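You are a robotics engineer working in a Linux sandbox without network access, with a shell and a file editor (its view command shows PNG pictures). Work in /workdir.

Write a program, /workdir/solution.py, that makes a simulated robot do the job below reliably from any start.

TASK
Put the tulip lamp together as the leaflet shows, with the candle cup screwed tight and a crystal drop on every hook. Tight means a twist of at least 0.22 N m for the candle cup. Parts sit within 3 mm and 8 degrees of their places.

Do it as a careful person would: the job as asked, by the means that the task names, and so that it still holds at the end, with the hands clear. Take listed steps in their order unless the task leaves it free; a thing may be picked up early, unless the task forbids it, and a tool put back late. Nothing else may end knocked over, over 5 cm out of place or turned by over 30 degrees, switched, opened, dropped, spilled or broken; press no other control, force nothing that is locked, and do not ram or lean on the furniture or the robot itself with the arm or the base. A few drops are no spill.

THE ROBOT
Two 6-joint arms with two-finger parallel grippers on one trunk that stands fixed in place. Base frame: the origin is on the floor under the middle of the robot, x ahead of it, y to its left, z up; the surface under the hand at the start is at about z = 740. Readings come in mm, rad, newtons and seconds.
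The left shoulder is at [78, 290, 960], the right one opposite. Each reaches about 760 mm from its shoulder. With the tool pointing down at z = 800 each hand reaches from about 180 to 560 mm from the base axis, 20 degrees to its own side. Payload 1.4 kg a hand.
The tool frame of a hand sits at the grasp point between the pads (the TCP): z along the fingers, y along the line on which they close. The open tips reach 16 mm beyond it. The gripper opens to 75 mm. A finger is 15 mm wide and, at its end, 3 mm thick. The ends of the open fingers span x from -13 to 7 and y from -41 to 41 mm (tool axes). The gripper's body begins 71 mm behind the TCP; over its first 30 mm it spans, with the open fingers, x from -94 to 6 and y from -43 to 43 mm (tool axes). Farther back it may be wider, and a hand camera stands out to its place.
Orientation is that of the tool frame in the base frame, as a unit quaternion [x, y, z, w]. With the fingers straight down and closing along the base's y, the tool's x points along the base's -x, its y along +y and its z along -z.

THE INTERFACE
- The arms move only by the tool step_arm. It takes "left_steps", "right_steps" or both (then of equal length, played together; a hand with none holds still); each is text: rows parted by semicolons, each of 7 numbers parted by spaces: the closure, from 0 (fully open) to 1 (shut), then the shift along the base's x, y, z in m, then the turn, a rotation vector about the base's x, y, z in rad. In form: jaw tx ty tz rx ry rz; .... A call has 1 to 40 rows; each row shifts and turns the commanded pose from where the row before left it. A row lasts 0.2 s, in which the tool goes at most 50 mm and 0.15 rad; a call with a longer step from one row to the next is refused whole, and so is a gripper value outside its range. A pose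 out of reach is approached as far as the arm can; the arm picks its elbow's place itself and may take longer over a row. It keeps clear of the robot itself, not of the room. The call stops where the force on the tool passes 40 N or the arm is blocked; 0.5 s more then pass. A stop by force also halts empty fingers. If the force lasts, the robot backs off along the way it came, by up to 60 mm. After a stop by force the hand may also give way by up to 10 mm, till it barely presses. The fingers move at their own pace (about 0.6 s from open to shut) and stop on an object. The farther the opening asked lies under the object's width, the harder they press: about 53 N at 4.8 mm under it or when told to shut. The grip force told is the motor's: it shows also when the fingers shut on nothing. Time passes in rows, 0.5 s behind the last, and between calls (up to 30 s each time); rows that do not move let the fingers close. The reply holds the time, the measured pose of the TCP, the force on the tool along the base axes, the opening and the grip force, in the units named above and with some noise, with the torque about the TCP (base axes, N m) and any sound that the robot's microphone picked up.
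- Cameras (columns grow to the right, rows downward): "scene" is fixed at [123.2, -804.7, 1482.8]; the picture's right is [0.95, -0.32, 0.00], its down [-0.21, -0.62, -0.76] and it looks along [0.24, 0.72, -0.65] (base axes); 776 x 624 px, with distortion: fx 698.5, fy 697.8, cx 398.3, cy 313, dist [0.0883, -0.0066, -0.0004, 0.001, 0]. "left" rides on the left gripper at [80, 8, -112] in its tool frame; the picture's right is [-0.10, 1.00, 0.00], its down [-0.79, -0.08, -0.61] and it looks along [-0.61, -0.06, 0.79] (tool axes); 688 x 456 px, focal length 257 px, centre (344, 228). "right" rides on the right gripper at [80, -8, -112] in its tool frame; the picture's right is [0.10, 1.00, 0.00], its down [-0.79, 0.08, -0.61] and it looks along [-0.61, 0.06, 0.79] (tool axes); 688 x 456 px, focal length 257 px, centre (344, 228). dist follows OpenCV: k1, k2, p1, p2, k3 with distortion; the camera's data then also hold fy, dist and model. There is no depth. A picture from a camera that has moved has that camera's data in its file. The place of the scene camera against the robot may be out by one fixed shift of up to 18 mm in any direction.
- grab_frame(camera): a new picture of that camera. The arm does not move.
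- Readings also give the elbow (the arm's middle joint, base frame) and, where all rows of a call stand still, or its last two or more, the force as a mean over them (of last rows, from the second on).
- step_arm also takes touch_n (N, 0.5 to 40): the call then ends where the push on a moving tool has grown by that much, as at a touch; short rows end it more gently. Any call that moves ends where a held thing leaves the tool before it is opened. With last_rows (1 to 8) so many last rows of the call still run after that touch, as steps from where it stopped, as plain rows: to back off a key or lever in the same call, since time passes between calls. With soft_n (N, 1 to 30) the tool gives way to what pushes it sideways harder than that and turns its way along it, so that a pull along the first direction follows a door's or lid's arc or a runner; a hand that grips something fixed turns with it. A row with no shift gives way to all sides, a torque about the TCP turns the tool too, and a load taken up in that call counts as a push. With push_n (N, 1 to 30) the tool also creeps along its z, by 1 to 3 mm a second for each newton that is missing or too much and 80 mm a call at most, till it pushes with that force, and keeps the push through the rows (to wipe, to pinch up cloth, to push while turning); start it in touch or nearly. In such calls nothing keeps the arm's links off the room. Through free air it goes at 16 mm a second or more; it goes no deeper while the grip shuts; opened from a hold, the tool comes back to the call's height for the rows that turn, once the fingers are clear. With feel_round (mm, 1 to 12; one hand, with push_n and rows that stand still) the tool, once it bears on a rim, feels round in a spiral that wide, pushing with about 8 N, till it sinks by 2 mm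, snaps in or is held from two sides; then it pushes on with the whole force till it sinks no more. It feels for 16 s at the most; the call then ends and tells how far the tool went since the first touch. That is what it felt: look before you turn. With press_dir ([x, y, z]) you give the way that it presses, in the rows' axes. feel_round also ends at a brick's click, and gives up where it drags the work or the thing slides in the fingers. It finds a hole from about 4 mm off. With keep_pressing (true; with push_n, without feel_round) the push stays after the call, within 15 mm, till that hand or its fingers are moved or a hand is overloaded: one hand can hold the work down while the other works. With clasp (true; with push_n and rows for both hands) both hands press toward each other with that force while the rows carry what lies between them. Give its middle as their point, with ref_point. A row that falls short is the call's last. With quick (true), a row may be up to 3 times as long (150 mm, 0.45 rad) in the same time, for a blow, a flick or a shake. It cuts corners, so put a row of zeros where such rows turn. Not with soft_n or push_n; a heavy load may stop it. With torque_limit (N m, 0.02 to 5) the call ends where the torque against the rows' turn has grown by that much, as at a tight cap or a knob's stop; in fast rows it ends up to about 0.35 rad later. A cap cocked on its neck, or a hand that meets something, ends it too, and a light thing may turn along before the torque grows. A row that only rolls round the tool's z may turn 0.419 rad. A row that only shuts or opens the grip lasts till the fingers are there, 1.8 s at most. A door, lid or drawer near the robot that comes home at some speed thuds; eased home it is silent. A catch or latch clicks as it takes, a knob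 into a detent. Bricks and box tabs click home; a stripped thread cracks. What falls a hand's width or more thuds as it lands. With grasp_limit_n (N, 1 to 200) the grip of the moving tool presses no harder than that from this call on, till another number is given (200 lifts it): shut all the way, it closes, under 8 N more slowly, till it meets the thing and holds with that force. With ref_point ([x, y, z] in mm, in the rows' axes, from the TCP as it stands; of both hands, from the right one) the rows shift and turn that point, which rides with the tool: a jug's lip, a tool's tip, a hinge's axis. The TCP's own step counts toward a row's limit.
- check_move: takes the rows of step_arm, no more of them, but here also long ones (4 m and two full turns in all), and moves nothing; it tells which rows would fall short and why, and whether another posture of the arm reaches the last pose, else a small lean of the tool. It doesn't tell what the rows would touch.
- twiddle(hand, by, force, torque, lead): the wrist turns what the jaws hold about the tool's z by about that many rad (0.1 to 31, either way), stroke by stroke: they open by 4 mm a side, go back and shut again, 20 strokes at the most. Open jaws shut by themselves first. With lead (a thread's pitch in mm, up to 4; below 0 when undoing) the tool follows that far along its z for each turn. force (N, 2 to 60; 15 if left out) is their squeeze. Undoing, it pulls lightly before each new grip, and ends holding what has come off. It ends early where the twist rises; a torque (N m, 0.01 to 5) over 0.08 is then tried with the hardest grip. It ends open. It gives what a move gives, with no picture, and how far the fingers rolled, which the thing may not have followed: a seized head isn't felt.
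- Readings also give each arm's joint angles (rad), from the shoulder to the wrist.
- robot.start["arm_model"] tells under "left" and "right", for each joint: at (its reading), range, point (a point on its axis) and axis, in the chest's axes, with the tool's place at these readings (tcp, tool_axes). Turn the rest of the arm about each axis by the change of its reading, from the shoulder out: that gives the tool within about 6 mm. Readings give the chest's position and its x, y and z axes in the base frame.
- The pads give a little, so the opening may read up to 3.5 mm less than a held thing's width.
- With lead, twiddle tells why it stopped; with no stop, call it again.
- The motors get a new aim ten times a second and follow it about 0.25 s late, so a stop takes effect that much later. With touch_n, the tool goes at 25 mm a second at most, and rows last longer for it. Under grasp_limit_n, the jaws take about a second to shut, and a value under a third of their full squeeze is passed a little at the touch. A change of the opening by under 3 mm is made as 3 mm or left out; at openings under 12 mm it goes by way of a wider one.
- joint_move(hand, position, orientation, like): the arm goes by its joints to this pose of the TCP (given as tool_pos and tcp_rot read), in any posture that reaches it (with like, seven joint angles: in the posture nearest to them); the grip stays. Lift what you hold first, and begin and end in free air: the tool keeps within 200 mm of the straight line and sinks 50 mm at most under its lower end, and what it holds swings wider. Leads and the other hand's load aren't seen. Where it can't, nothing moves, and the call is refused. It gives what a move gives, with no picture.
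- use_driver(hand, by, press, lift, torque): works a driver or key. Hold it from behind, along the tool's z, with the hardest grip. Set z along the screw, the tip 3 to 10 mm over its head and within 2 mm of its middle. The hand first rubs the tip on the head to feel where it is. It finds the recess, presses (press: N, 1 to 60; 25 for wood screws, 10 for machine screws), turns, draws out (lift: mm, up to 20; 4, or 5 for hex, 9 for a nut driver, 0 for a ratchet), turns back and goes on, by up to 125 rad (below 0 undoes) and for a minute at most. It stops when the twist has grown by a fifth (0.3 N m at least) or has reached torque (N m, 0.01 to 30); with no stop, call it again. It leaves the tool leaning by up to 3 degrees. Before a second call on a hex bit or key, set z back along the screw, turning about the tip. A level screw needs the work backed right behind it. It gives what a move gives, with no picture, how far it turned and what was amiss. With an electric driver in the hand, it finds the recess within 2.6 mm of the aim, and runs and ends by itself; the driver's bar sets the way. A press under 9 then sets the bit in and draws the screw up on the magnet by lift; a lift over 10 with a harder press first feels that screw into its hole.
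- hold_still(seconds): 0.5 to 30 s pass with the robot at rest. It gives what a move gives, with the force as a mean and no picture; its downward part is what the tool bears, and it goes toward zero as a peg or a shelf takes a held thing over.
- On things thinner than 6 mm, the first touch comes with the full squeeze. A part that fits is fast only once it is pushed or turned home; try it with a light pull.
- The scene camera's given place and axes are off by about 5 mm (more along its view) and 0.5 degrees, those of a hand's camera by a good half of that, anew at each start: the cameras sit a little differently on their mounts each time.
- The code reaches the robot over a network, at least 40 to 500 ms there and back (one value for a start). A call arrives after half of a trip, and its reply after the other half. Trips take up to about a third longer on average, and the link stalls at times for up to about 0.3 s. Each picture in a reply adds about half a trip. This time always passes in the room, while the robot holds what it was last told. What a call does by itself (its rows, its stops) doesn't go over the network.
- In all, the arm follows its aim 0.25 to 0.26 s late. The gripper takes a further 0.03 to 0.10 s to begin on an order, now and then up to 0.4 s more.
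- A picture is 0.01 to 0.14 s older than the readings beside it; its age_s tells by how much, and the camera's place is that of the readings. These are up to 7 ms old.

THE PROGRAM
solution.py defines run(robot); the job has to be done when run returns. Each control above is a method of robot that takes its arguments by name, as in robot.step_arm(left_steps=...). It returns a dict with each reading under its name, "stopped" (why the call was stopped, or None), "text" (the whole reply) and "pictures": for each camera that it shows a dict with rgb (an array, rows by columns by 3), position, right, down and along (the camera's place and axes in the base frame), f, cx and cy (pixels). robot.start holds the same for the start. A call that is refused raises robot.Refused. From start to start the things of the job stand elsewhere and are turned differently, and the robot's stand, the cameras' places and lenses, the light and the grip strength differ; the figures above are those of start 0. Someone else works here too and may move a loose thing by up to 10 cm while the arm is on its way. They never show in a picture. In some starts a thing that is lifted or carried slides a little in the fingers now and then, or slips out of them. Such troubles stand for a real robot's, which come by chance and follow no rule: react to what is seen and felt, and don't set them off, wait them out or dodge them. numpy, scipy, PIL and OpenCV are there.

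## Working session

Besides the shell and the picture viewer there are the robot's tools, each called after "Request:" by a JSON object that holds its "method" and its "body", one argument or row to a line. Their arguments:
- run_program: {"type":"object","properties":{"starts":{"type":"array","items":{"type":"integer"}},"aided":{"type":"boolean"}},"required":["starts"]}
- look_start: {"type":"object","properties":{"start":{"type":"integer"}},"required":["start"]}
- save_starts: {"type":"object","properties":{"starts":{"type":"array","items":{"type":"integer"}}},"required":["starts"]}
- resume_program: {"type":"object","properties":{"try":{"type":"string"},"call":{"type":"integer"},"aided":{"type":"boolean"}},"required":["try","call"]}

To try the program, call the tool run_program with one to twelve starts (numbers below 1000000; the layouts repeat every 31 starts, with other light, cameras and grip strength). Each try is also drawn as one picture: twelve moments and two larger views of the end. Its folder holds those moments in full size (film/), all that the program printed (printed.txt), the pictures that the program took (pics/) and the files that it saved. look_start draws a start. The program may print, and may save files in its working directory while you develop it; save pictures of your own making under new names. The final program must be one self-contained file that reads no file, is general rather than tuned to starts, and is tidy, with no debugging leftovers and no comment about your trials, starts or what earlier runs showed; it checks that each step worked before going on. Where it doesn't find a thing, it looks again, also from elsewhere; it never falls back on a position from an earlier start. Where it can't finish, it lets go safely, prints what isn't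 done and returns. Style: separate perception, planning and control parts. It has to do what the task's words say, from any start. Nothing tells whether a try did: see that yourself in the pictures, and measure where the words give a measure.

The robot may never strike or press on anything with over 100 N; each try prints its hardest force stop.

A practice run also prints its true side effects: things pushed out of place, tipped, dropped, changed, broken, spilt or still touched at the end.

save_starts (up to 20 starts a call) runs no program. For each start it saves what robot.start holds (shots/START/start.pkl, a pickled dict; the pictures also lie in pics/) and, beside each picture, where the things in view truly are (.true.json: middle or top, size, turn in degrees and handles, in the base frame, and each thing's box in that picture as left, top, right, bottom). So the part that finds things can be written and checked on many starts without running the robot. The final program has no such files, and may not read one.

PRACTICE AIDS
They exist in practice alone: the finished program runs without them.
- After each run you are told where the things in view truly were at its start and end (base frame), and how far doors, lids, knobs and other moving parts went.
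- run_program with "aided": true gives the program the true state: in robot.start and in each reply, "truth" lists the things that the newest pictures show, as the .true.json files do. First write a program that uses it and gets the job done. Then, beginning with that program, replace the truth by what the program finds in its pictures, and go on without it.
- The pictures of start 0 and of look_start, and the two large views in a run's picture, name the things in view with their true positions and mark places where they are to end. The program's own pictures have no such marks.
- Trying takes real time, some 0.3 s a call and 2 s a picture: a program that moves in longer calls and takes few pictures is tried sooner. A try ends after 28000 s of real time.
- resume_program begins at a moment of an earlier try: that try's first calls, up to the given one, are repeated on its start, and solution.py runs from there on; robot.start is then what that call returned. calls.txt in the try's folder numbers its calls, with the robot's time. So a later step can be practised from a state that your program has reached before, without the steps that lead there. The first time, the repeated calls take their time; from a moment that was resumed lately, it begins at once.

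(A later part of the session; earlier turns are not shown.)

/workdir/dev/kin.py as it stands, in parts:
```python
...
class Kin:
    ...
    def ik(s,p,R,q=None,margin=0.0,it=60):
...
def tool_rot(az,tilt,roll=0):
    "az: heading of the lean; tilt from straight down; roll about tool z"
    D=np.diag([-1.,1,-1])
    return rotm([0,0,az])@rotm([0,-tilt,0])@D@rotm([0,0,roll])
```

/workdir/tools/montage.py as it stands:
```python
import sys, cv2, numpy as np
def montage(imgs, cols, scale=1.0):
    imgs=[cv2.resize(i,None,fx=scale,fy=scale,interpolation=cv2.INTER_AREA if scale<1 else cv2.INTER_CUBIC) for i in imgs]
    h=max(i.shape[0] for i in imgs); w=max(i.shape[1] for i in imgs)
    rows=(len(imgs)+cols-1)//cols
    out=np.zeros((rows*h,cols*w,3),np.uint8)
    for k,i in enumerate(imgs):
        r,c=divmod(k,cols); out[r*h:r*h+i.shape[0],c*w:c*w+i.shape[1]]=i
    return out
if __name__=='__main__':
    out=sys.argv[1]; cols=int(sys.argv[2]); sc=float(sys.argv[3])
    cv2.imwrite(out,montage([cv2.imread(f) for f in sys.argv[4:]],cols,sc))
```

View /workdir/view/m1.png

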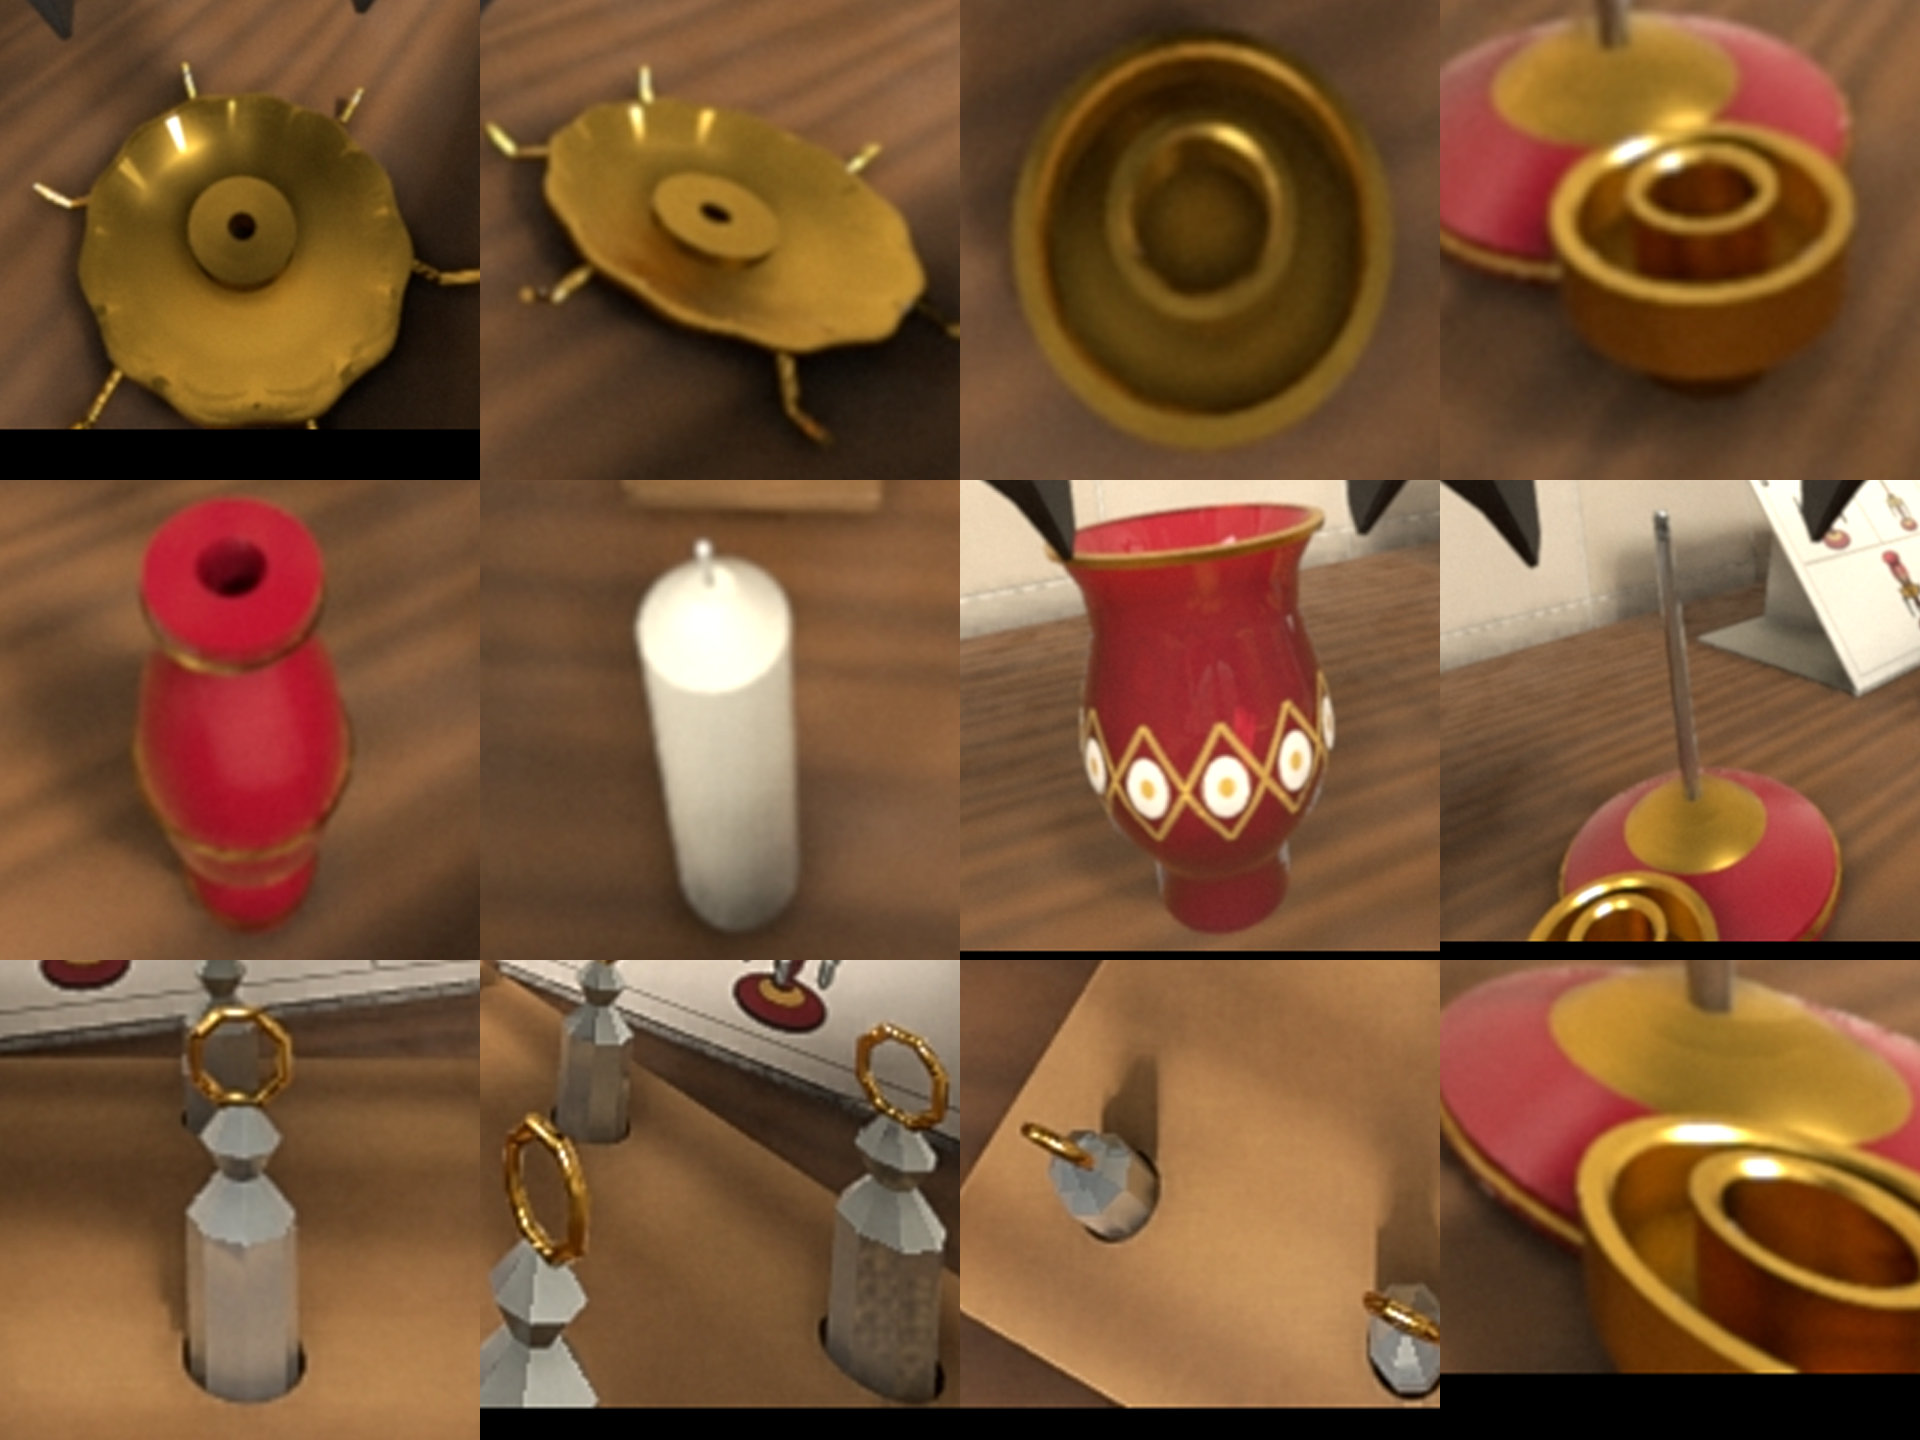

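```bash
cd /workdir; cat > dev/probe.py <<'EOF'
import pickle, time
CAM={'left':np.array([80,8,-112.]),'right':np.array([80,-8,-112.])}
class Probe:
    def __init__(s,robot):
        s.robot=robot; S=robot.start
        s.K={h:Kin(S['arm_model'][h],np.array(S['chest position'])) for h in ('left','right')}
        s.T={t['name']:t for t in S.get('truth',[])}
        s.log=[]; s.r=S
        s.start={k:v for k,v in S.items() if k!='pictures'}
    def go(s,h,p,R):
        q,e=s.K[h].ik(np.array(p,float),R,margin=0.02)
        if e>1: print('unreach',h,np.round(p),round(e)); return False
        try: s.r=s.robot.joint_move(hand=h,position=list(map(float,p)),orientation=Rot.from_matrix(R).as_quat().tolist())
        except s.robot.Refused as ex: print('ref',ex); return False
        if s.r['stopped']: print('STOP',s.r['stopped'])
        s.r=s.robot.hold_still(seconds=0.5)
        return True
    def snap(s,h,tag):
        g=s.robot.grab_frame(camera=h)
        r=dict(s.r); r.pop('text')
        s.log.append(dict(tag=tag,cam=h,read=r,pic=g['pictures'][h]))
    def save(s): pickle.dump(dict(start=s.start,log=s.log),open('log.pkl','wb'))
D=np.radians
EOF
cat > dev/p_grip.py <<'EOF'
def run(robot):
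    P=Probe(robot)
    P.go('right',[330,-250,1030],tool_rot(0,D(25)))
    P.go('left',[380,200,1030],tool_rot(D(-60),D(55)))
    P.go('right',[400,-30,1000],tool_rot(D(20),D(20)))
    P.snap('left','a'); P.snap('scene','as')
    P.go('left',[380,120,1030],tool_rot(D(-60),D(55)))
    P.snap('left','b')
    for roll in (-70,70):
        P.go('right',[400,-80,1000],tool_rot(D(20),D(20),D(roll)))
        P.snap('left','r%d'%roll); P.snap('scene','s%d'%roll)
    P.go('right',[400,-30,1000],tool_rot(D(20),D(20)))
    for j in (0.25,0.5,0.75,1.0):
        P.r=robot.step_arm(right_steps=f'{j} 0 0 0 0 0 0;{j} 0 0 0 0 0 0;{j} 0 0 0 0 0 0')
        P.snap('left','j%g'%j); P.snap('right','own%g'%j); print(j,P.r['right_opening'],P.r['right_gripper_force'])
    P.save()
EOF
cat dev/kin.py dev/probe.py dev/p_grip.py > solution.py
```

```text
(no output)
```

Request:
{"method": "run_program", "body": {
  "starts": [0]
}}

```text
start 0: the program ran to its end; ended at 34 s after 33 calls; force stops 0; side effects: none; picture: runs/005_start0/film.png
truly, at the start (base frame, mm): lamp foot middle [500.0, 42.0, 816.0], turned -99.0 degrees; lamp stem middle [265.0, 216.0, 790.0], turned 54.0 degrees; drip dish middle [273.0, 32.0, 747.0], turned 25.0 degrees; crystal drop middle [390.0, -151.0, 782.0], turned -19.0 degrees; crystal drop middle [368.0, -218.0, 782.0], turned -19.0 degrees; crystal drop middle [345.0, -284.0, 782.0], turned -19.0 degrees; crystal drop middle [457.0, -174.0, 782.0], turned -19.0 degrees; crystal drop middle [434.0, -240.0, 782.0], turned -19.0 degrees; crystal drop middle [412.0, -306.0, 782.0], turned -19.0 degrees; stub candle middle [252.0, 338.0, 780.0], turned 146.0 degrees; tulip shade middle [543.0, 195.0, 801.0], turned -86.0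 degrees; candle cup middle [420.0, 181.0, 760.0], turned -102.0 degrees; prism rack middle [401.0, -229.0, 754.0], turned -109.0 degrees; candle block middle [360.0, 340.0, 752.0], turned -90.0 degrees; leaflet middle [639.0, -342.0, 873.0], turned -91.0 degrees
truly, at the end (base frame, mm): lamp foot middle [500.0, 42.0, 816.0], turned -99.0 degrees; lamp stem middle [265.0, 216.0, 790.0], turned 54.0 degrees; drip dish middle [273.0, 32.0, 747.0], turned 25.0 degrees; crystal drop middle [390.0, -151.0, 782.0], turned -19.0 degrees; crystal drop middle [368.0, -218.0, 782.0], turned -19.0 degrees; crystal drop middle [345.0, -284.0, 782.0], turned -19.0 degrees; crystal drop middle [457.0, -174.0, 782.0], turned -19.0 degrees; crystal drop middle [434.0, -240.0, 782.0], turned -19.0 degrees; crystal drop middle [412.0, -306.0, 782.0], turned -19.0 degrees; stub candle middle [252.0, 338.0, 780.0], turned 146.0 degrees; tulip shade middle [543.0, 195.0, 801.0], turned -86.0 degrees; candle cup middle [420.0, 181.0, 760.0], turned -102.0 degrees; prism rack middle [401.0, -229.0, 754.0], turned -109.0 degrees; candle block middle [360.0, 340.0, 752.0], turned -90.0 degrees; leaflet middle [639.0, -342.0, 873.0], turned -91.0 degrees
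0.25 56.1 0.1
0.5 38.0 0.1
0.75 18.9 0.0
1.0 0.0 40.6
```

```bash
cd /workdir; python3 - <<'EOF'
import pickle,cv2,sys,numpy as np
sys.path.insert(0,'tools'); sys.path.insert(0,'dev')
from montage import montage
from kin import *
L={l['tag']:l for l in pickle.load(open('runs/005_start0/log.pkl','rb'))['log']}
def proj(p,X):
    X=np.atleast_2d(X)-p['position']; z=X@p['along']
    return np.c_[X@p['right']/z*p['f']+p['cx'],X@p['down']/z*p['f']+p['cy']]
ims=[]
for t in ('a','b','r-70','r70','j1','own1'):
    l=L[t]; im=np.clip(l['pic']['rgb'][::-1,::-1,::-1]*1.6,0,255).astype(np.uint8).copy()
    R=Rot.from_quat(l['read']['right_tcp_rot']).as_matrix(); p=np.array(l['read']['right_tool_pos'])
    for X in ([0,0,0],[80,-8,-112],[-94,43,-71],[6,43,-71],[6,-43,-71],[-94,-43,-71]):
        u=proj(l['pic'],p+R@X)[0]
        if np.isfinite(u).all() and abs(u).max()<2000: cv2.circle(im,(int(687-u[0]),int(455-u[1])),2,(0,255,0),-1)
    ims.append(im)
cv2.imwrite('view/m1.png',montage(ims,3,0.95))
EOF
```

```text
(no output)
```

View /workdir/view/m1.png

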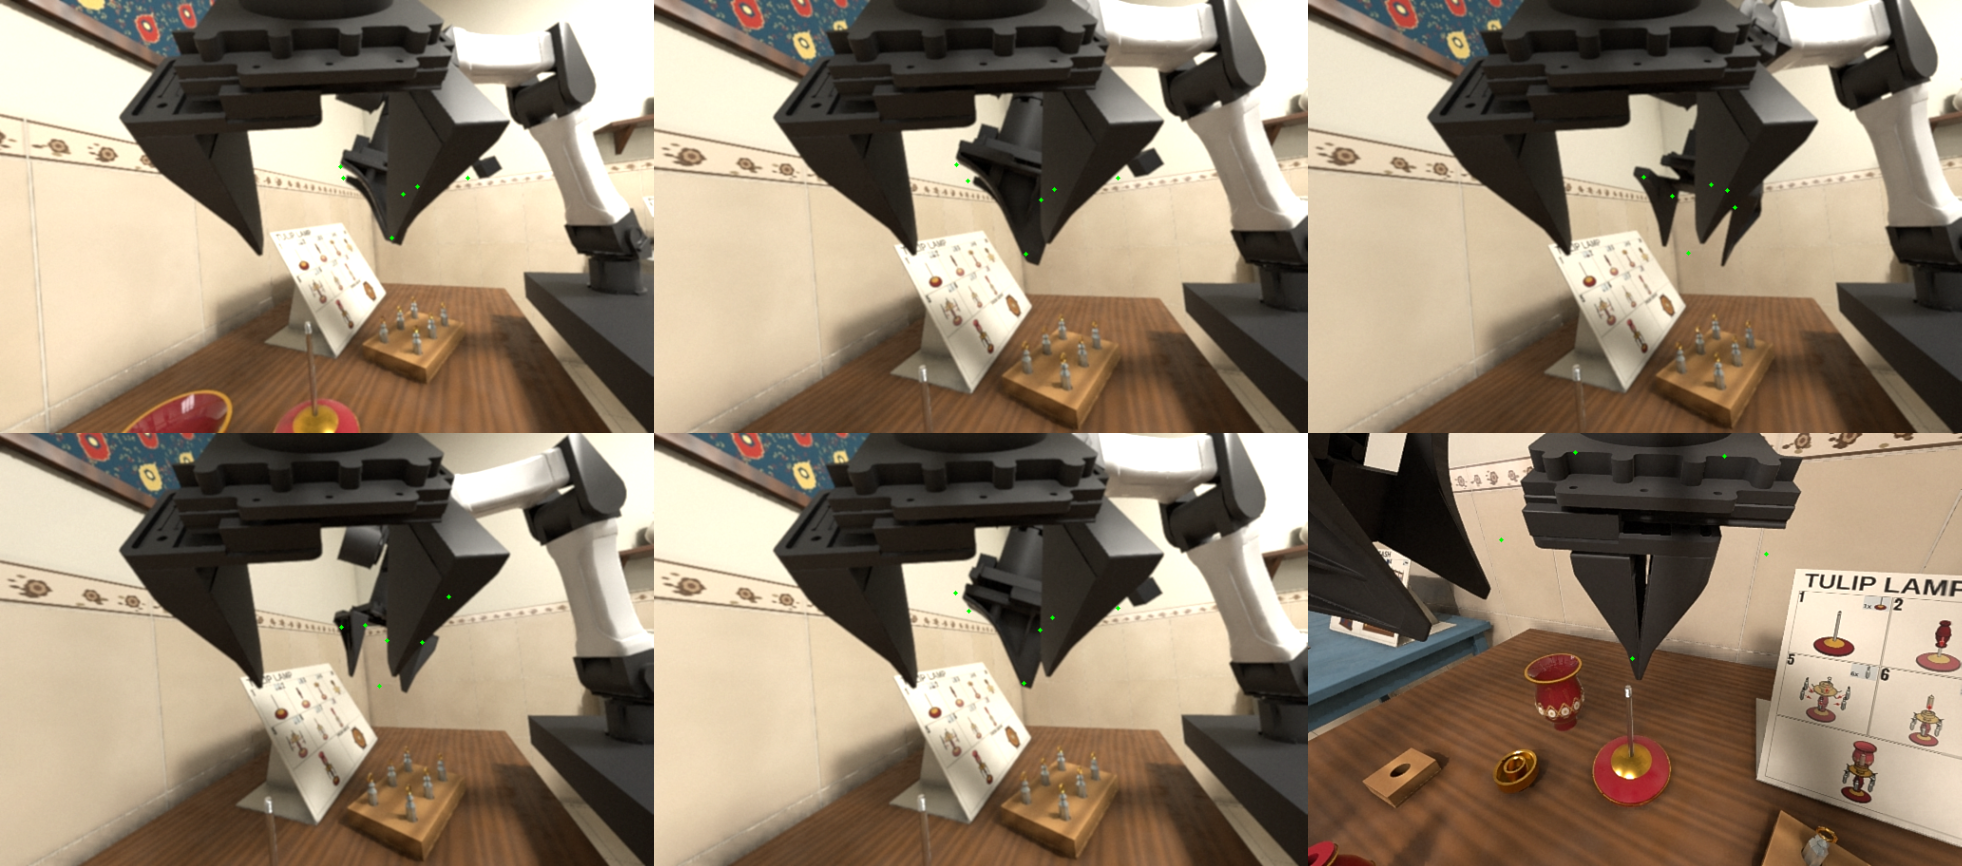

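```bash
cd /workdir; cat > dev/p_grip.py <<'EOF'
def run(robot):
    P=Probe(robot)
    P.r=robot.step_arm(left_steps='1 0 0 0 0 0 0;1 0 0 0 0 0 0')
    P.go('right',[330,-250,1030],tool_rot(0,D(25)))
    P.go('left',[400,160,1030],tool_rot(D(-60),D(55)))
    P.go('right',[400,-60,950],tool_rot(D(20),D(0),D(20)))
    P.go('left',[440,80,1000],tool_rot(D(-60),D(55)))
    P.snap('left','a')
    P.r=robot.step_arm(right_steps='1 0 0 0 0 0 0;1 0 0 0 0 0 0')
    P.snap('left','b')
    P.r=robot.step_arm(right_steps='0 0 0 0 0 0 0;0 0 0 0 0 0 0')
    P.go('left',[440,120,1030],tool_rot(D(-60),D(55)))
    P.go('right',[400,-90,950],tool_rot(D(20),D(0),D(-70)))
    P.snap('left','c')
    P.r=robot.step_arm(right_steps='0.8 0 0 0 0 0 0;0.8 0 0 0 0 0 0')
    P.snap('left','d')
    P.save()
EOF
cat dev/kin.py dev/probe.py dev/p_grip.py > solution.py
```

```text
(no output)
```

Request:
{"method": "run_program", "body": {
  "starts": [0],
  "aided": true
}}

```text
start 0: the program ran to its end; ended at 25 s after 20 calls; force stops 0; side effects: none; picture: runs/006_start0/film.png
truly, at the start (base frame, mm): lamp foot middle [500.0, 42.0, 816.0], turned -99.0 degrees; lamp stem middle [265.0, 216.0, 790.0], turned 54.0 degrees; drip dish middle [273.0, 32.0, 747.0], turned 25.0 degrees; crystal drop middle [390.0, -151.0, 782.0], turned -19.0 degrees; crystal drop middle [368.0, -218.0, 782.0], turned -19.0 degrees; crystal drop middle [345.0, -284.0, 782.0], turned -19.0 degrees; crystal drop middle [457.0, -174.0, 782.0], turned -19.0 degrees; crystal drop middle [434.0, -240.0, 782.0], turned -19.0 degrees; crystal drop middle [412.0, -306.0, 782.0], turned -19.0 degrees; stub candle middle [252.0, 338.0, 780.0], turned 146.0 degrees; tulip shade middle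 [543.0, 195.0, 801.0], turned -86.0 degrees; candle cup middle [420.0, 181.0, 760.0], turned -102.0 degrees; prism rack middle [401.0, -229.0, 754.0], turned -109.0 degrees; candle block middle [360.0, 340.0, 752.0], turned -90.0 degrees; leaflet middle [639.0, -342.0, 873.0], turned -91.0 degrees
truly, at the end (base frame, mm): lamp foot middle [500.0, 42.0, 816.0], turned -99.0 degrees; lamp stem middle [265.0, 216.0, 790.0], turned 54.0 degrees; drip dish middle [273.0, 32.0, 747.0], turned 25.0 degrees; crystal drop middle [390.0, -151.0, 782.0], turned -19.0 degrees; crystal drop middle [368.0, -218.0, 782.0], turned -19.0 degrees; crystal drop middle [345.0, -284.0, 782.0], turned -19.0 degrees; crystal drop middle [457.0, -174.0, 782.0], turned -19.0 degrees; crystal drop middle [434.0, -240.0, 782.0], turned -19.0 degrees; crystal drop middle [412.0, -306.0, 782.0], turned -19.0 degrees; stub candle middle [252.0, 338.0, 780.0], turned 146.0 degrees; tulip shade middle [543.0, 195.0, 801.0], turned -86.0 degrees; candle cup middle [420.0, 181.0, 760.0], turned -102.0 degrees; prism rack middle [401.0, -229.0, 754.0], turned -109.0 degrees; candle block middle [360.0, 340.0, 752.0], turned -90.0 degrees; leaflet middle [639.0, -342.0, 873.0], turned -91.0 degrees
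```

```bash
cd /workdir; python3 - <<'EOF'
import pickle,cv2,sys,numpy as np
sys.path.insert(0,'tools'); sys.path.insert(0,'dev')
from montage import montage
from kin import *
L={l['tag']:l for l in pickle.load(open('runs/006_start0/log.pkl','rb'))['log']}
def proj(p,X):
    X=np.atleast_2d(X)-p['position']; z=X@p['along']
    return np.c_[X@p['right']/z*p['f']+p['cx'],X@p['down']/z*p['f']+p['cy']]
ims=[]
for t in 'abcd':
    l=L[t]; im=(255*(l['pic']['rgb'][:,:,::-1]/255.)**0.55).astype(np.uint8)
    R=Rot.from_quat(l['read']['right_tcp_rot']).as_matrix(); p=np.array(l['read']['right_tool_pos'])
    # rectify on to the tool's x-z plane (a,b) or y-z plane (c,d): 3.5 px/mm
    s=3.0; a,z=np.meshgrid(np.arange(-130,130,1/s),np.arange(-170,40,1/s))
    if t=='a': X=np.stack([a,0*a+38,z],-1)
    elif t=='b': X=np.stack([a,0*a,z],-1)
    else: X=np.stack([0*a,a,z],-1)
    u=proj(l['pic'],p+X.reshape(-1,3)@R.T).reshape(*a.shape,2).astype(np.float32)
    o=cv2.remap(im,u[...,0],u[...,1],cv2.INTER_CUBIC)
    for g in range(-120,130,20): cv2.line(o,(int((g+130)*s),0),(int((g+130)*s),2000),(0,255,0) if g==0 else (0,120,0),1)
    for g in range(-160,40,20): cv2.line(o,(0,int((g+170)*s)),(2000,int((g+170)*s)),(0,255,0) if g==0 else (0,120,0),1)
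    ims.append(o)
cv2.imwrite('view/m1.png',montage(ims,2,1))
EOF
```

```text
(no output)
```

View /workdir/view/m1.png

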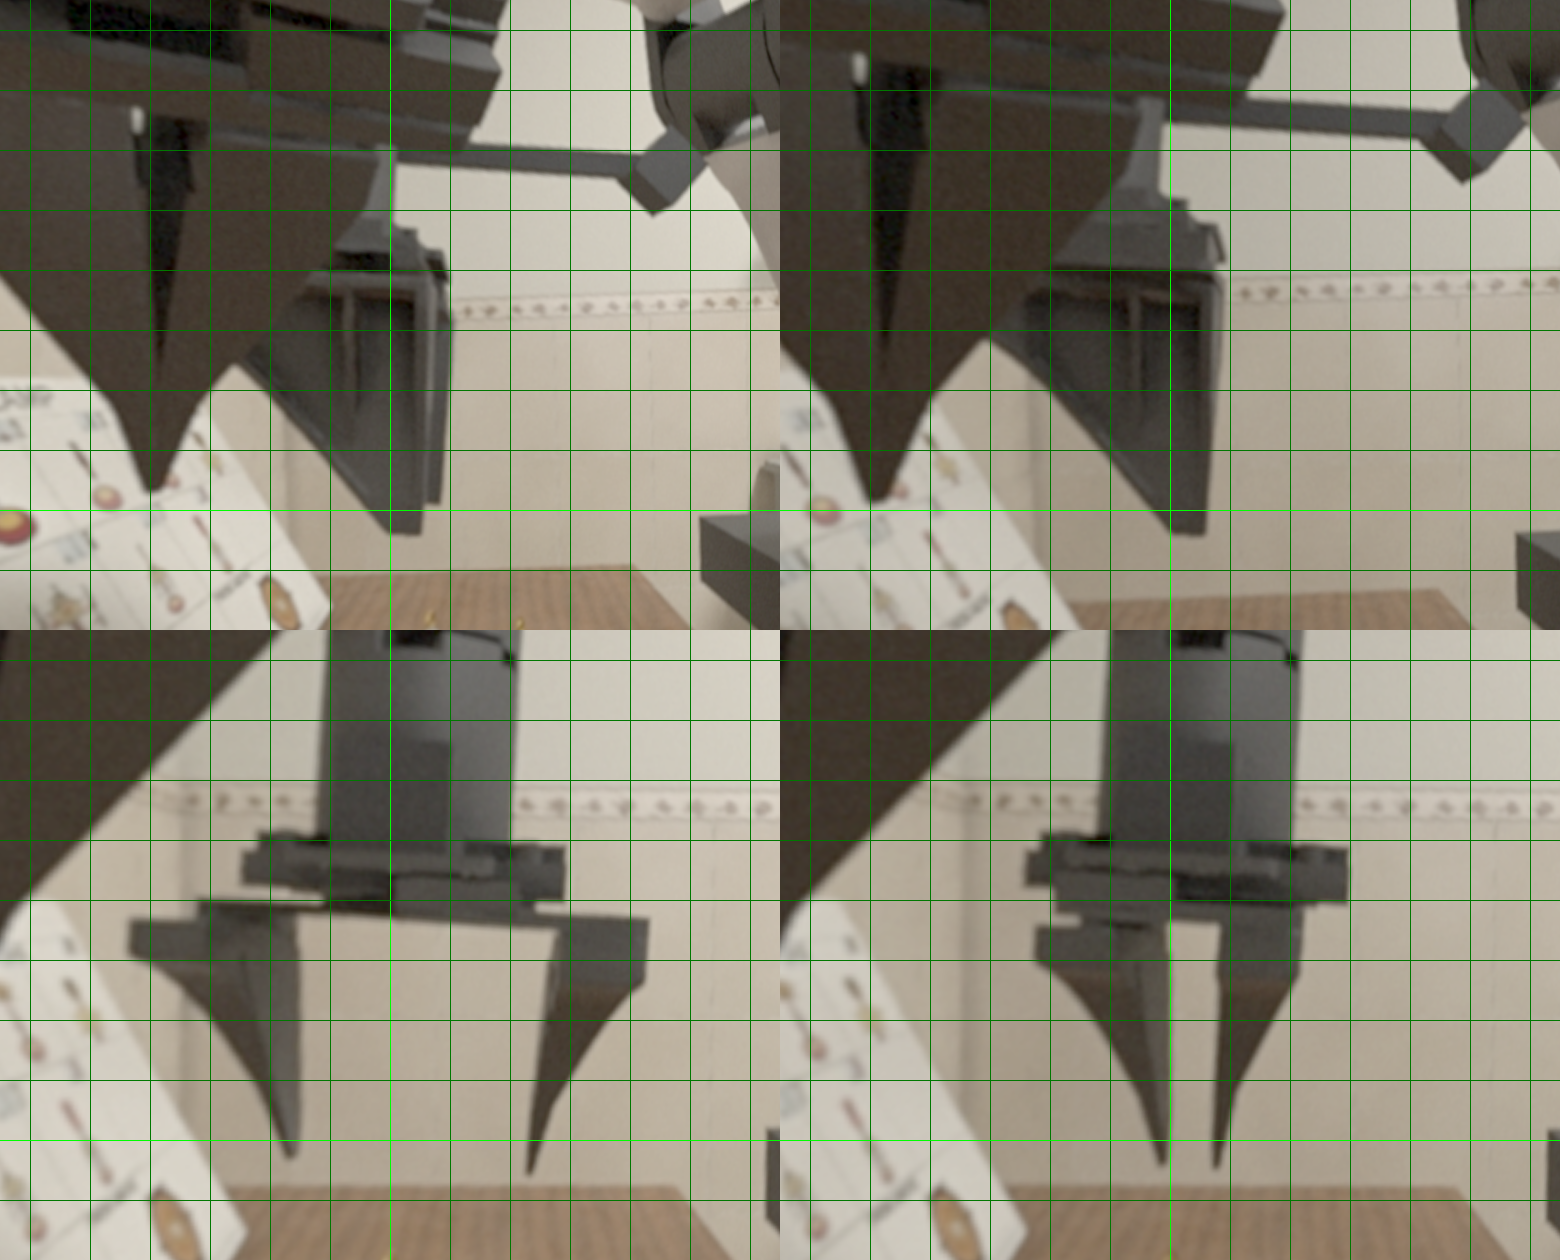

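```bash
cd /workdir
python3 - <<'EOF'
import json,pickle,numpy as np,cv2
import matplotlib
EOF
python3 - <<'EOF'
import json,pickle,numpy as np,cv2
out=np.zeros((800,1600,3),np.uint8)
W=[]
for s in range(31):
    d=pickle.load(open(f'/workdir/shots/{s}/start.pkl','rb'))
    row=[]
    for c,p in d['pictures'].items():
        im=cv2.GaussianBlur(p['rgb'].astype(np.float32),(0,0),0.8)+2
        u=np.log(im[...,0]/im[...,1]); v=np.log(im[...,1]/im[...,2]); L=im.mean(2)
        m=(u>0.25)&(u<0.7)&(v>0.25)&(v<0.8)&(L>30)
        u0,v0=np.median(u[m]),np.median(v[m]); row.append((c[0],round(float(u0),2),round(float(v0),2),int(np.median(L[m]))))
        for t in json.load(open(f'/workdir/shots/{s}/pics/000_{c}.true.json'))['things']:
            if 'box' not in t or t['name']=='leaflet': continue
            l,tp,r,b=[max(0,x) for x in t['box']]
            uu=u[tp:b,l:r].ravel(); vv=v[tp:b,l:r].ravel(); cc=np.clip(im[tp:b,l:r].reshape(-1,3)*1.7,0,255)
            for k,(a,bb) in enumerate(((uu,vv),(uu*0.45/u0,vv*0.45/v0))):
                x=np.clip((a+0.5)*250,0,799).astype(int)+800*k; y=np.clip((2.5-bb)*250,0,799).astype(int)
                out[y,x]=cc[:,::-1]
    if s%3==0: print(s,row)
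for k in (0,800):
    for g in np.arange(-0.5,2.6,0.5):
        cv2.line(out,(int((g+0.5)*250)+k,0),(int((g+0.5)*250)+k,800),(0,90,0)); cv2.line(out,(k,int((2.5-g)*250)),(k+800,int((2.5-g)*250)),(0,90,0))
cv2.imwrite('/workdir/view/m1.png',out)
EOF
```

```text
0 [('s', 0.35, 0.41, 62), ('r', 0.39, 0.44, 55), ('l', 0.34, 0.41, 69)]
3 [('s', 0.32, 0.37, 61), ('r', 0.32, 0.35, 73), ('l', 0.36, 0.41, 61)]
6 [('s', 0.32, 0.36, 59), ('r', 0.35, 0.39, 59), ('l', 0.34, 0.38, 60)]
9 [('s', 0.36, 0.38, 62), ('r', 0.36, 0.4, 69), ('l', 0.35, 0.39, 65)]
12 [('s', 0.33, 0.34, 70), ('r', 0.33, 0.33, 74), ('l', 0.31, 0.33, 74)]
15 [('s', 0.34, 0.41, 64), ('r', 0.35, 0.38, 69), ('l', 0.37, 0.42, 59)]
18 [('s', 0.33, 0.42, 62), ('r', 0.32, 0.34, 73), ('l', 0.32, 0.37, 68)]
21 [('s', 0.33, 0.35, 62), ('r', 0.3, 0.33, 83), ('l', 0.44, 0.44, 54)]
24 [('s', 0.31, 0.36, 61), ('r', 0.31, 0.37, 63), ('l', 0.32, 0.37, 73)]
27 [('s', 0.33, 0.35, 66), ('r', 0.37, 0.38, 78), ('l', 0.36, 0.37, 79)]
30 [('s', 0.3, 0.36, 61), ('r', 0.34, 0.38, 62), ('l', 0.31, 0.34, 69)]Traceback (most recent call last):
  File "<stdin>", line 2, in <module>
ModuleNotFoundError: No module named 'matplotlib'
```

View /workdir/view/m1.png

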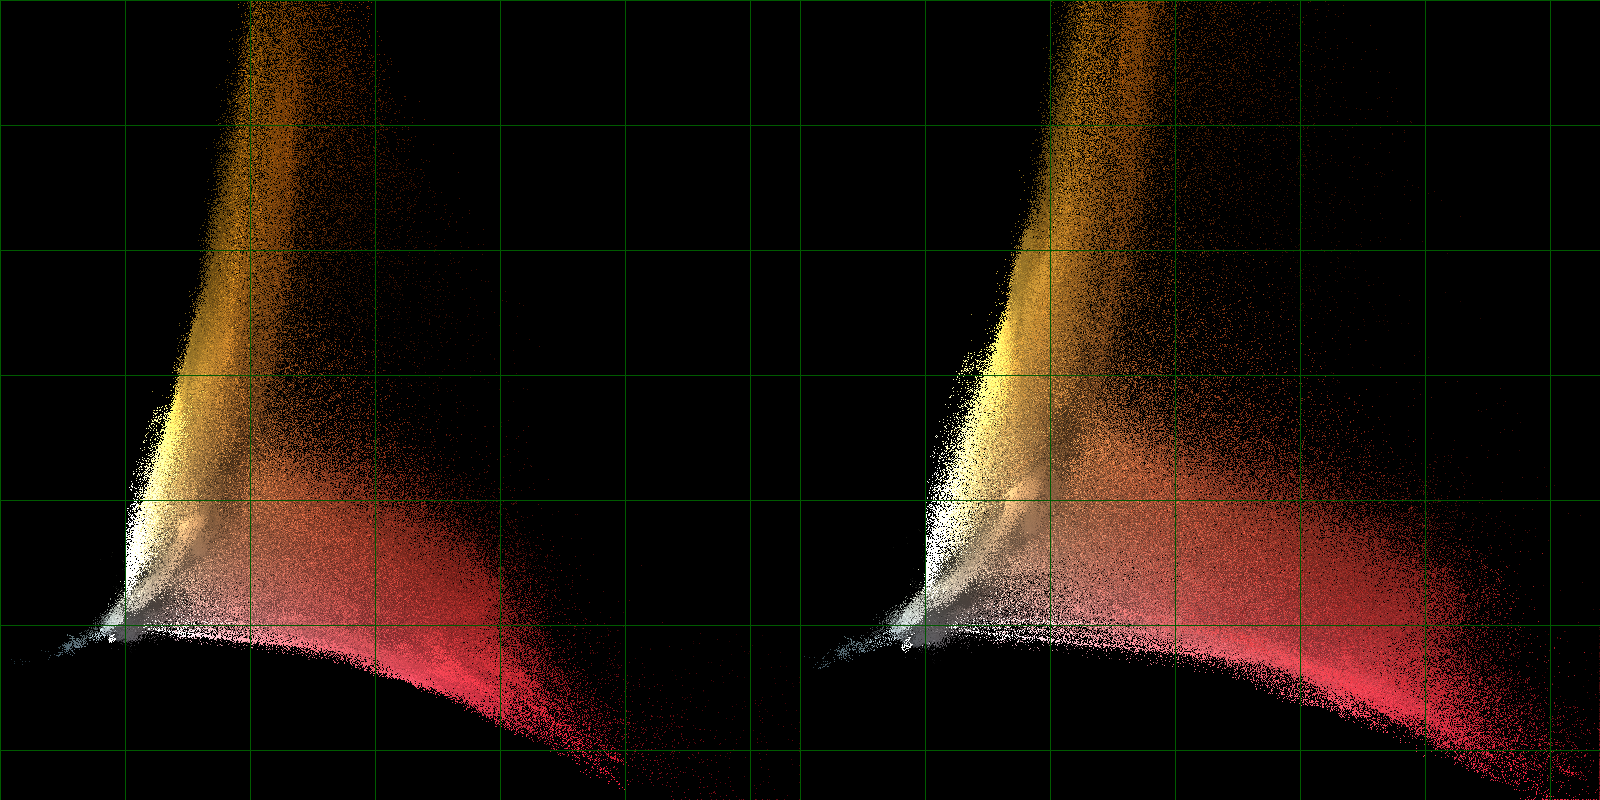

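```bash
cd /workdir; cat > dev/p_calib.py <<'EOF'
def run(robot):
    P=Probe(robot); rng=np.random.default_rng(int(abs(robot.start['left_tool_pos'][1])))
    P.snap('left','open'); P.snap('right','open')
    for j in (0.4,0.8,1):
        rows=';'.join([f'{j} 0 0 0 0 0 0']*3)
        P.r=robot.step_arm(left_steps=rows,right_steps=rows)
        P.snap('left','jaw'); P.snap('right','jaw')
    park={'left':[250,480,1030],'right':[250,-480,1030]}
    for h in park: P.go(h,park[h],tool_rot(0,D(20)))
    P.snap('scene','scene')
    for h,sg in (('left',1),('right',-1)):
        n=0
        while n<36:
            p=np.array([rng.uniform(230,520),sg*rng.uniform(-80,420),rng.uniform(955,1060)])
            aim=np.array([rng.uniform(450,600),rng.uniform(-150,200)])
            az=np.arctan2(aim[1]-p[1],aim[0]-p[0]+150)+rng.uniform(-.3,.3)
            R=tool_rot(az,D(rng.uniform(-5,45)),D(rng.choice([0,0,0,1])*rng.uniform(-50,50)))
            if p[0]>470 and p[1]<0: continue
            if P.K[h].ik(p,R,margin=0.05)[1]>0.5: continue
            if P.go(h,p,R): P.snap(h,'cal')
            n+=1
        P.go(h,park[h],tool_rot(0,D(20)))
    P.go('left',[380,150,980],tool_rot(D(-25),D(30)))
    out=[]
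    for ax in range(3):
        for d in (1,1,1,1,1,-1,-1,-1,-1,-1,4,-4):
            v=[0,0,0]; v[ax]=d/1000
            P.r=r=robot.step_arm(left_steps='1 %f %f %f 0 0 0; 1 0 0 0 0 0 0'%tuple(v))
            out.append((ax,d,r['left_tool_pos'],r['left_tcp_rot'],r['left_wrist_force']))
            P.snap('left','step')
    pickle.dump(out,open('steps.pkl','wb'))
    P.save()
EOF
cat dev/kin.py dev/probe.py dev/p_calib.py > solution.py
```

```text
(no output)
```

Request:
{"method": "run_program", "body": {
  "starts": [0,7,29],
  "aided": true
}}

```text
start 0: the program ran to its end; ended at 332 s after 310 calls; force stops 0; side effects: none; picture: runs/007_start0/film.png
truly, at the start (base frame, mm): lamp foot middle [500.0, 42.0, 816.0], turned -99.0 degrees; lamp stem middle [265.0, 216.0, 790.0], turned 54.0 degrees; drip dish middle [273.0, 32.0, 747.0], turned 25.0 degrees; crystal drop middle [390.0, -151.0, 782.0], turned -19.0 degrees; crystal drop middle [368.0, -218.0, 782.0], turned -19.0 degrees; crystal drop middle [345.0, -284.0, 782.0], turned -19.0 degrees; crystal drop middle [457.0, -174.0, 782.0], turned -19.0 degrees; crystal drop middle [434.0, -240.0, 782.0], turned -19.0 degrees; crystal drop middle [412.0, -306.0, 782.0], turned -19.0 degrees; stub candle middle [252.0, 338.0, 780.0], turned 146.0 degrees; tulip shade middle [543.0, 195.0, 801.0], turned -86.0 degrees; candle cup middle [420.0, 181.0, 760.0], turned -102.0 degrees; prism rack middle [401.0, -229.0, 754.0], turned -109.0 degrees; candle block middle [360.0, 340.0, 752.0], turned -90.0 degrees; leaflet middle [639.0, -342.0, 873.0], turned -91.0 degrees
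truly, at the end (base frame, mm): lamp foot middle [500.0, 42.0, 816.0], turned -99.0 degrees; drip dish middle [273.0, 32.0, 747.0], turned 25.0 degrees; crystal drop middle [390.0, -151.0, 782.0], turned -19.0 degrees; crystal drop middle [368.0, -218.0, 782.0], turned -19.0 degrees; crystal drop middle [345.0, -284.0, 782.0], turned -19.0 degrees; crystal drop middle [457.0, -174.0, 782.0], turned -19.0 degrees; crystal drop middle [434.0, -240.0, 782.0], turned -19.0 degrees; crystal drop middle [412.0, -306.0, 782.0], turned -19.0 degrees; tulip shade middle [543.0, 195.0, 801.0], turned -86.0 degrees; candle cup middle [420.0, 181.0, 760.0], turned -102.0 degrees; prism rack middle [401.0, -229.0, 754.0], turned -109.0 degrees

start 7: the program ran to its end; ended at 244 s after 310 calls; force stops 0; side effects: none; picture: runs/007_start7/film.png
truly, at the start (base frame, mm): lamp foot middle [650.0, -17.0, 816.0], turned -24.0 degrees; lamp stem middle [627.0, 142.0, 790.0], turned 60.0 degrees; drip dish middle [437.0, -23.0, 747.0], turned -48.0 degrees; crystal drop middle [470.0, -192.0, 782.0], turned -15.0 degrees; crystal drop middle [451.0, -259.0, 782.0], turned -15.0 degrees; crystal drop middle [433.0, -327.0, 782.0], turned -15.0 degrees; crystal drop middle [537.0, -210.0, 782.0], turned -15.0 degrees; crystal drop middle [519.0, -278.0, 782.0], turned -15.0 degrees; crystal drop middle [500.0, -345.0, 782.0], turned -15.0 degrees; stub candle middle [565.0, 290.0, 780.0], turned 99.0 degrees; tulip shade middle [336.0, 252.0, 801.0], turned 8.0 degrees; candle cup middle [458.0, 201.0, 760.0], turned 23.0 degrees; prism rack middle [485.0, -269.0, 754.0], turned -105.0 degrees; candle block middle [460.0, 340.0, 752.0], turned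 -90.0 degrees
truly, at the end (base frame, mm): lamp foot middle [650.0, -17.0, 816.0], turned -24.0 degrees; lamp stem middle [627.0, 142.0, 790.0], turned 60.0 degrees; drip dish middle [437.0, -23.0, 747.0], turned -48.0 degrees; crystal drop middle [470.0, -192.0, 782.0], turned -15.0 degrees; crystal drop middle [451.0, -259.0, 782.0], turned -15.0 degrees; crystal drop middle [433.0, -327.0, 782.0], turned -15.0 degrees; crystal drop middle [537.0, -210.0, 782.0], turned -15.0 degrees; crystal drop middle [519.0, -278.0, 782.0], turned -15.0 degrees; crystal drop middle [500.0, -345.0, 782.0], turned -15.0 degrees; stub candle middle [565.0, 290.0, 780.0], turned 99.0 degrees; tulip shade middle [336.0, 252.0, 801.0], turned 8.0 degrees; candle cup middle [458.0, 201.0, 760.0], turned 23.0 degrees; candle block middle [460.0, 340.0, 752.0], turned -90.0 degrees; prism rack middle [485.0, -269.0, 754.0], turned -105.0 degrees

start 29: the program ran to its end; ended at 352 s after 310 calls; force stops 0; side effects: none; picture: runs/007_start29/film.png
truly, at the start (base frame, mm): lamp foot middle [591.0, -81.0, 816.0], turned 159.0 degrees; lamp stem middle [578.0, 398.0, 790.0], turned -115.0 degrees; drip dish middle [403.0, 59.0, 747.0], turned 129.0 degrees; crystal drop middle [454.0, -232.0, 782.0], turned 1.0 degrees; crystal drop middle [455.0, -302.0, 782.0], turned 1.0 degrees; crystal drop middle [456.0, -372.0, 782.0], turned 1.0 degrees; crystal drop middle [524.0, -231.0, 782.0], turned 1.0 degrees; crystal drop middle [525.0, -301.0, 782.0], turned 1.0 degrees; crystal drop middle [526.0, -371.0, 782.0], turned 1.0 degrees; stub candle middle [398.0, 269.0, 780.0], turned 61.0 degrees; tulip shade middle [605.0, 113.0, 801.0],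 turned -156.0 degrees; candle cup middle [479.0, 233.0, 760.0], turned -126.0 degrees; candle block middle [460.0, 340.0, 752.0], turned -90.0 degrees; prism rack middle [490.0, -302.0, 754.0], turned -89.0 degrees
truly, at the end (base frame, mm): lamp foot middle [591.0, -81.0, 816.0], turned 159.0 degrees; lamp stem middle [578.0, 398.0, 790.0], turned -115.0 degrees; drip dish middle [403.0, 59.0, 747.0], turned 129.0 degrees; crystal drop middle [454.0, -232.0, 782.0], turned 1.0 degrees; crystal drop middle [455.0, -302.0, 782.0], turned 1.0 degrees; crystal drop middle [456.0, -372.0, 782.0], turned 1.0 degrees; crystal drop middle [524.0, -231.0, 782.0], turned 1.0 degrees; crystal drop middle [525.0, -301.0, 782.0], turned 1.0 degrees; crystal drop middle [526.0, -371.0, 782.0], turned 1.0 degrees; stub candle middle [398.0, 269.0, 780.0], turned 61.0 degrees; tulip shade middle [605.0, 113.0, 801.0], turned -156.0 degrees; candle cup middle [479.0, 233.0, 760.0], turned -126.0 degrees; candle block middle [460.0, 340.0, 752.0], turned -90.0 degrees; prism rack middle [490.0, -302.0, 754.0], turned -89.0 degrees
```

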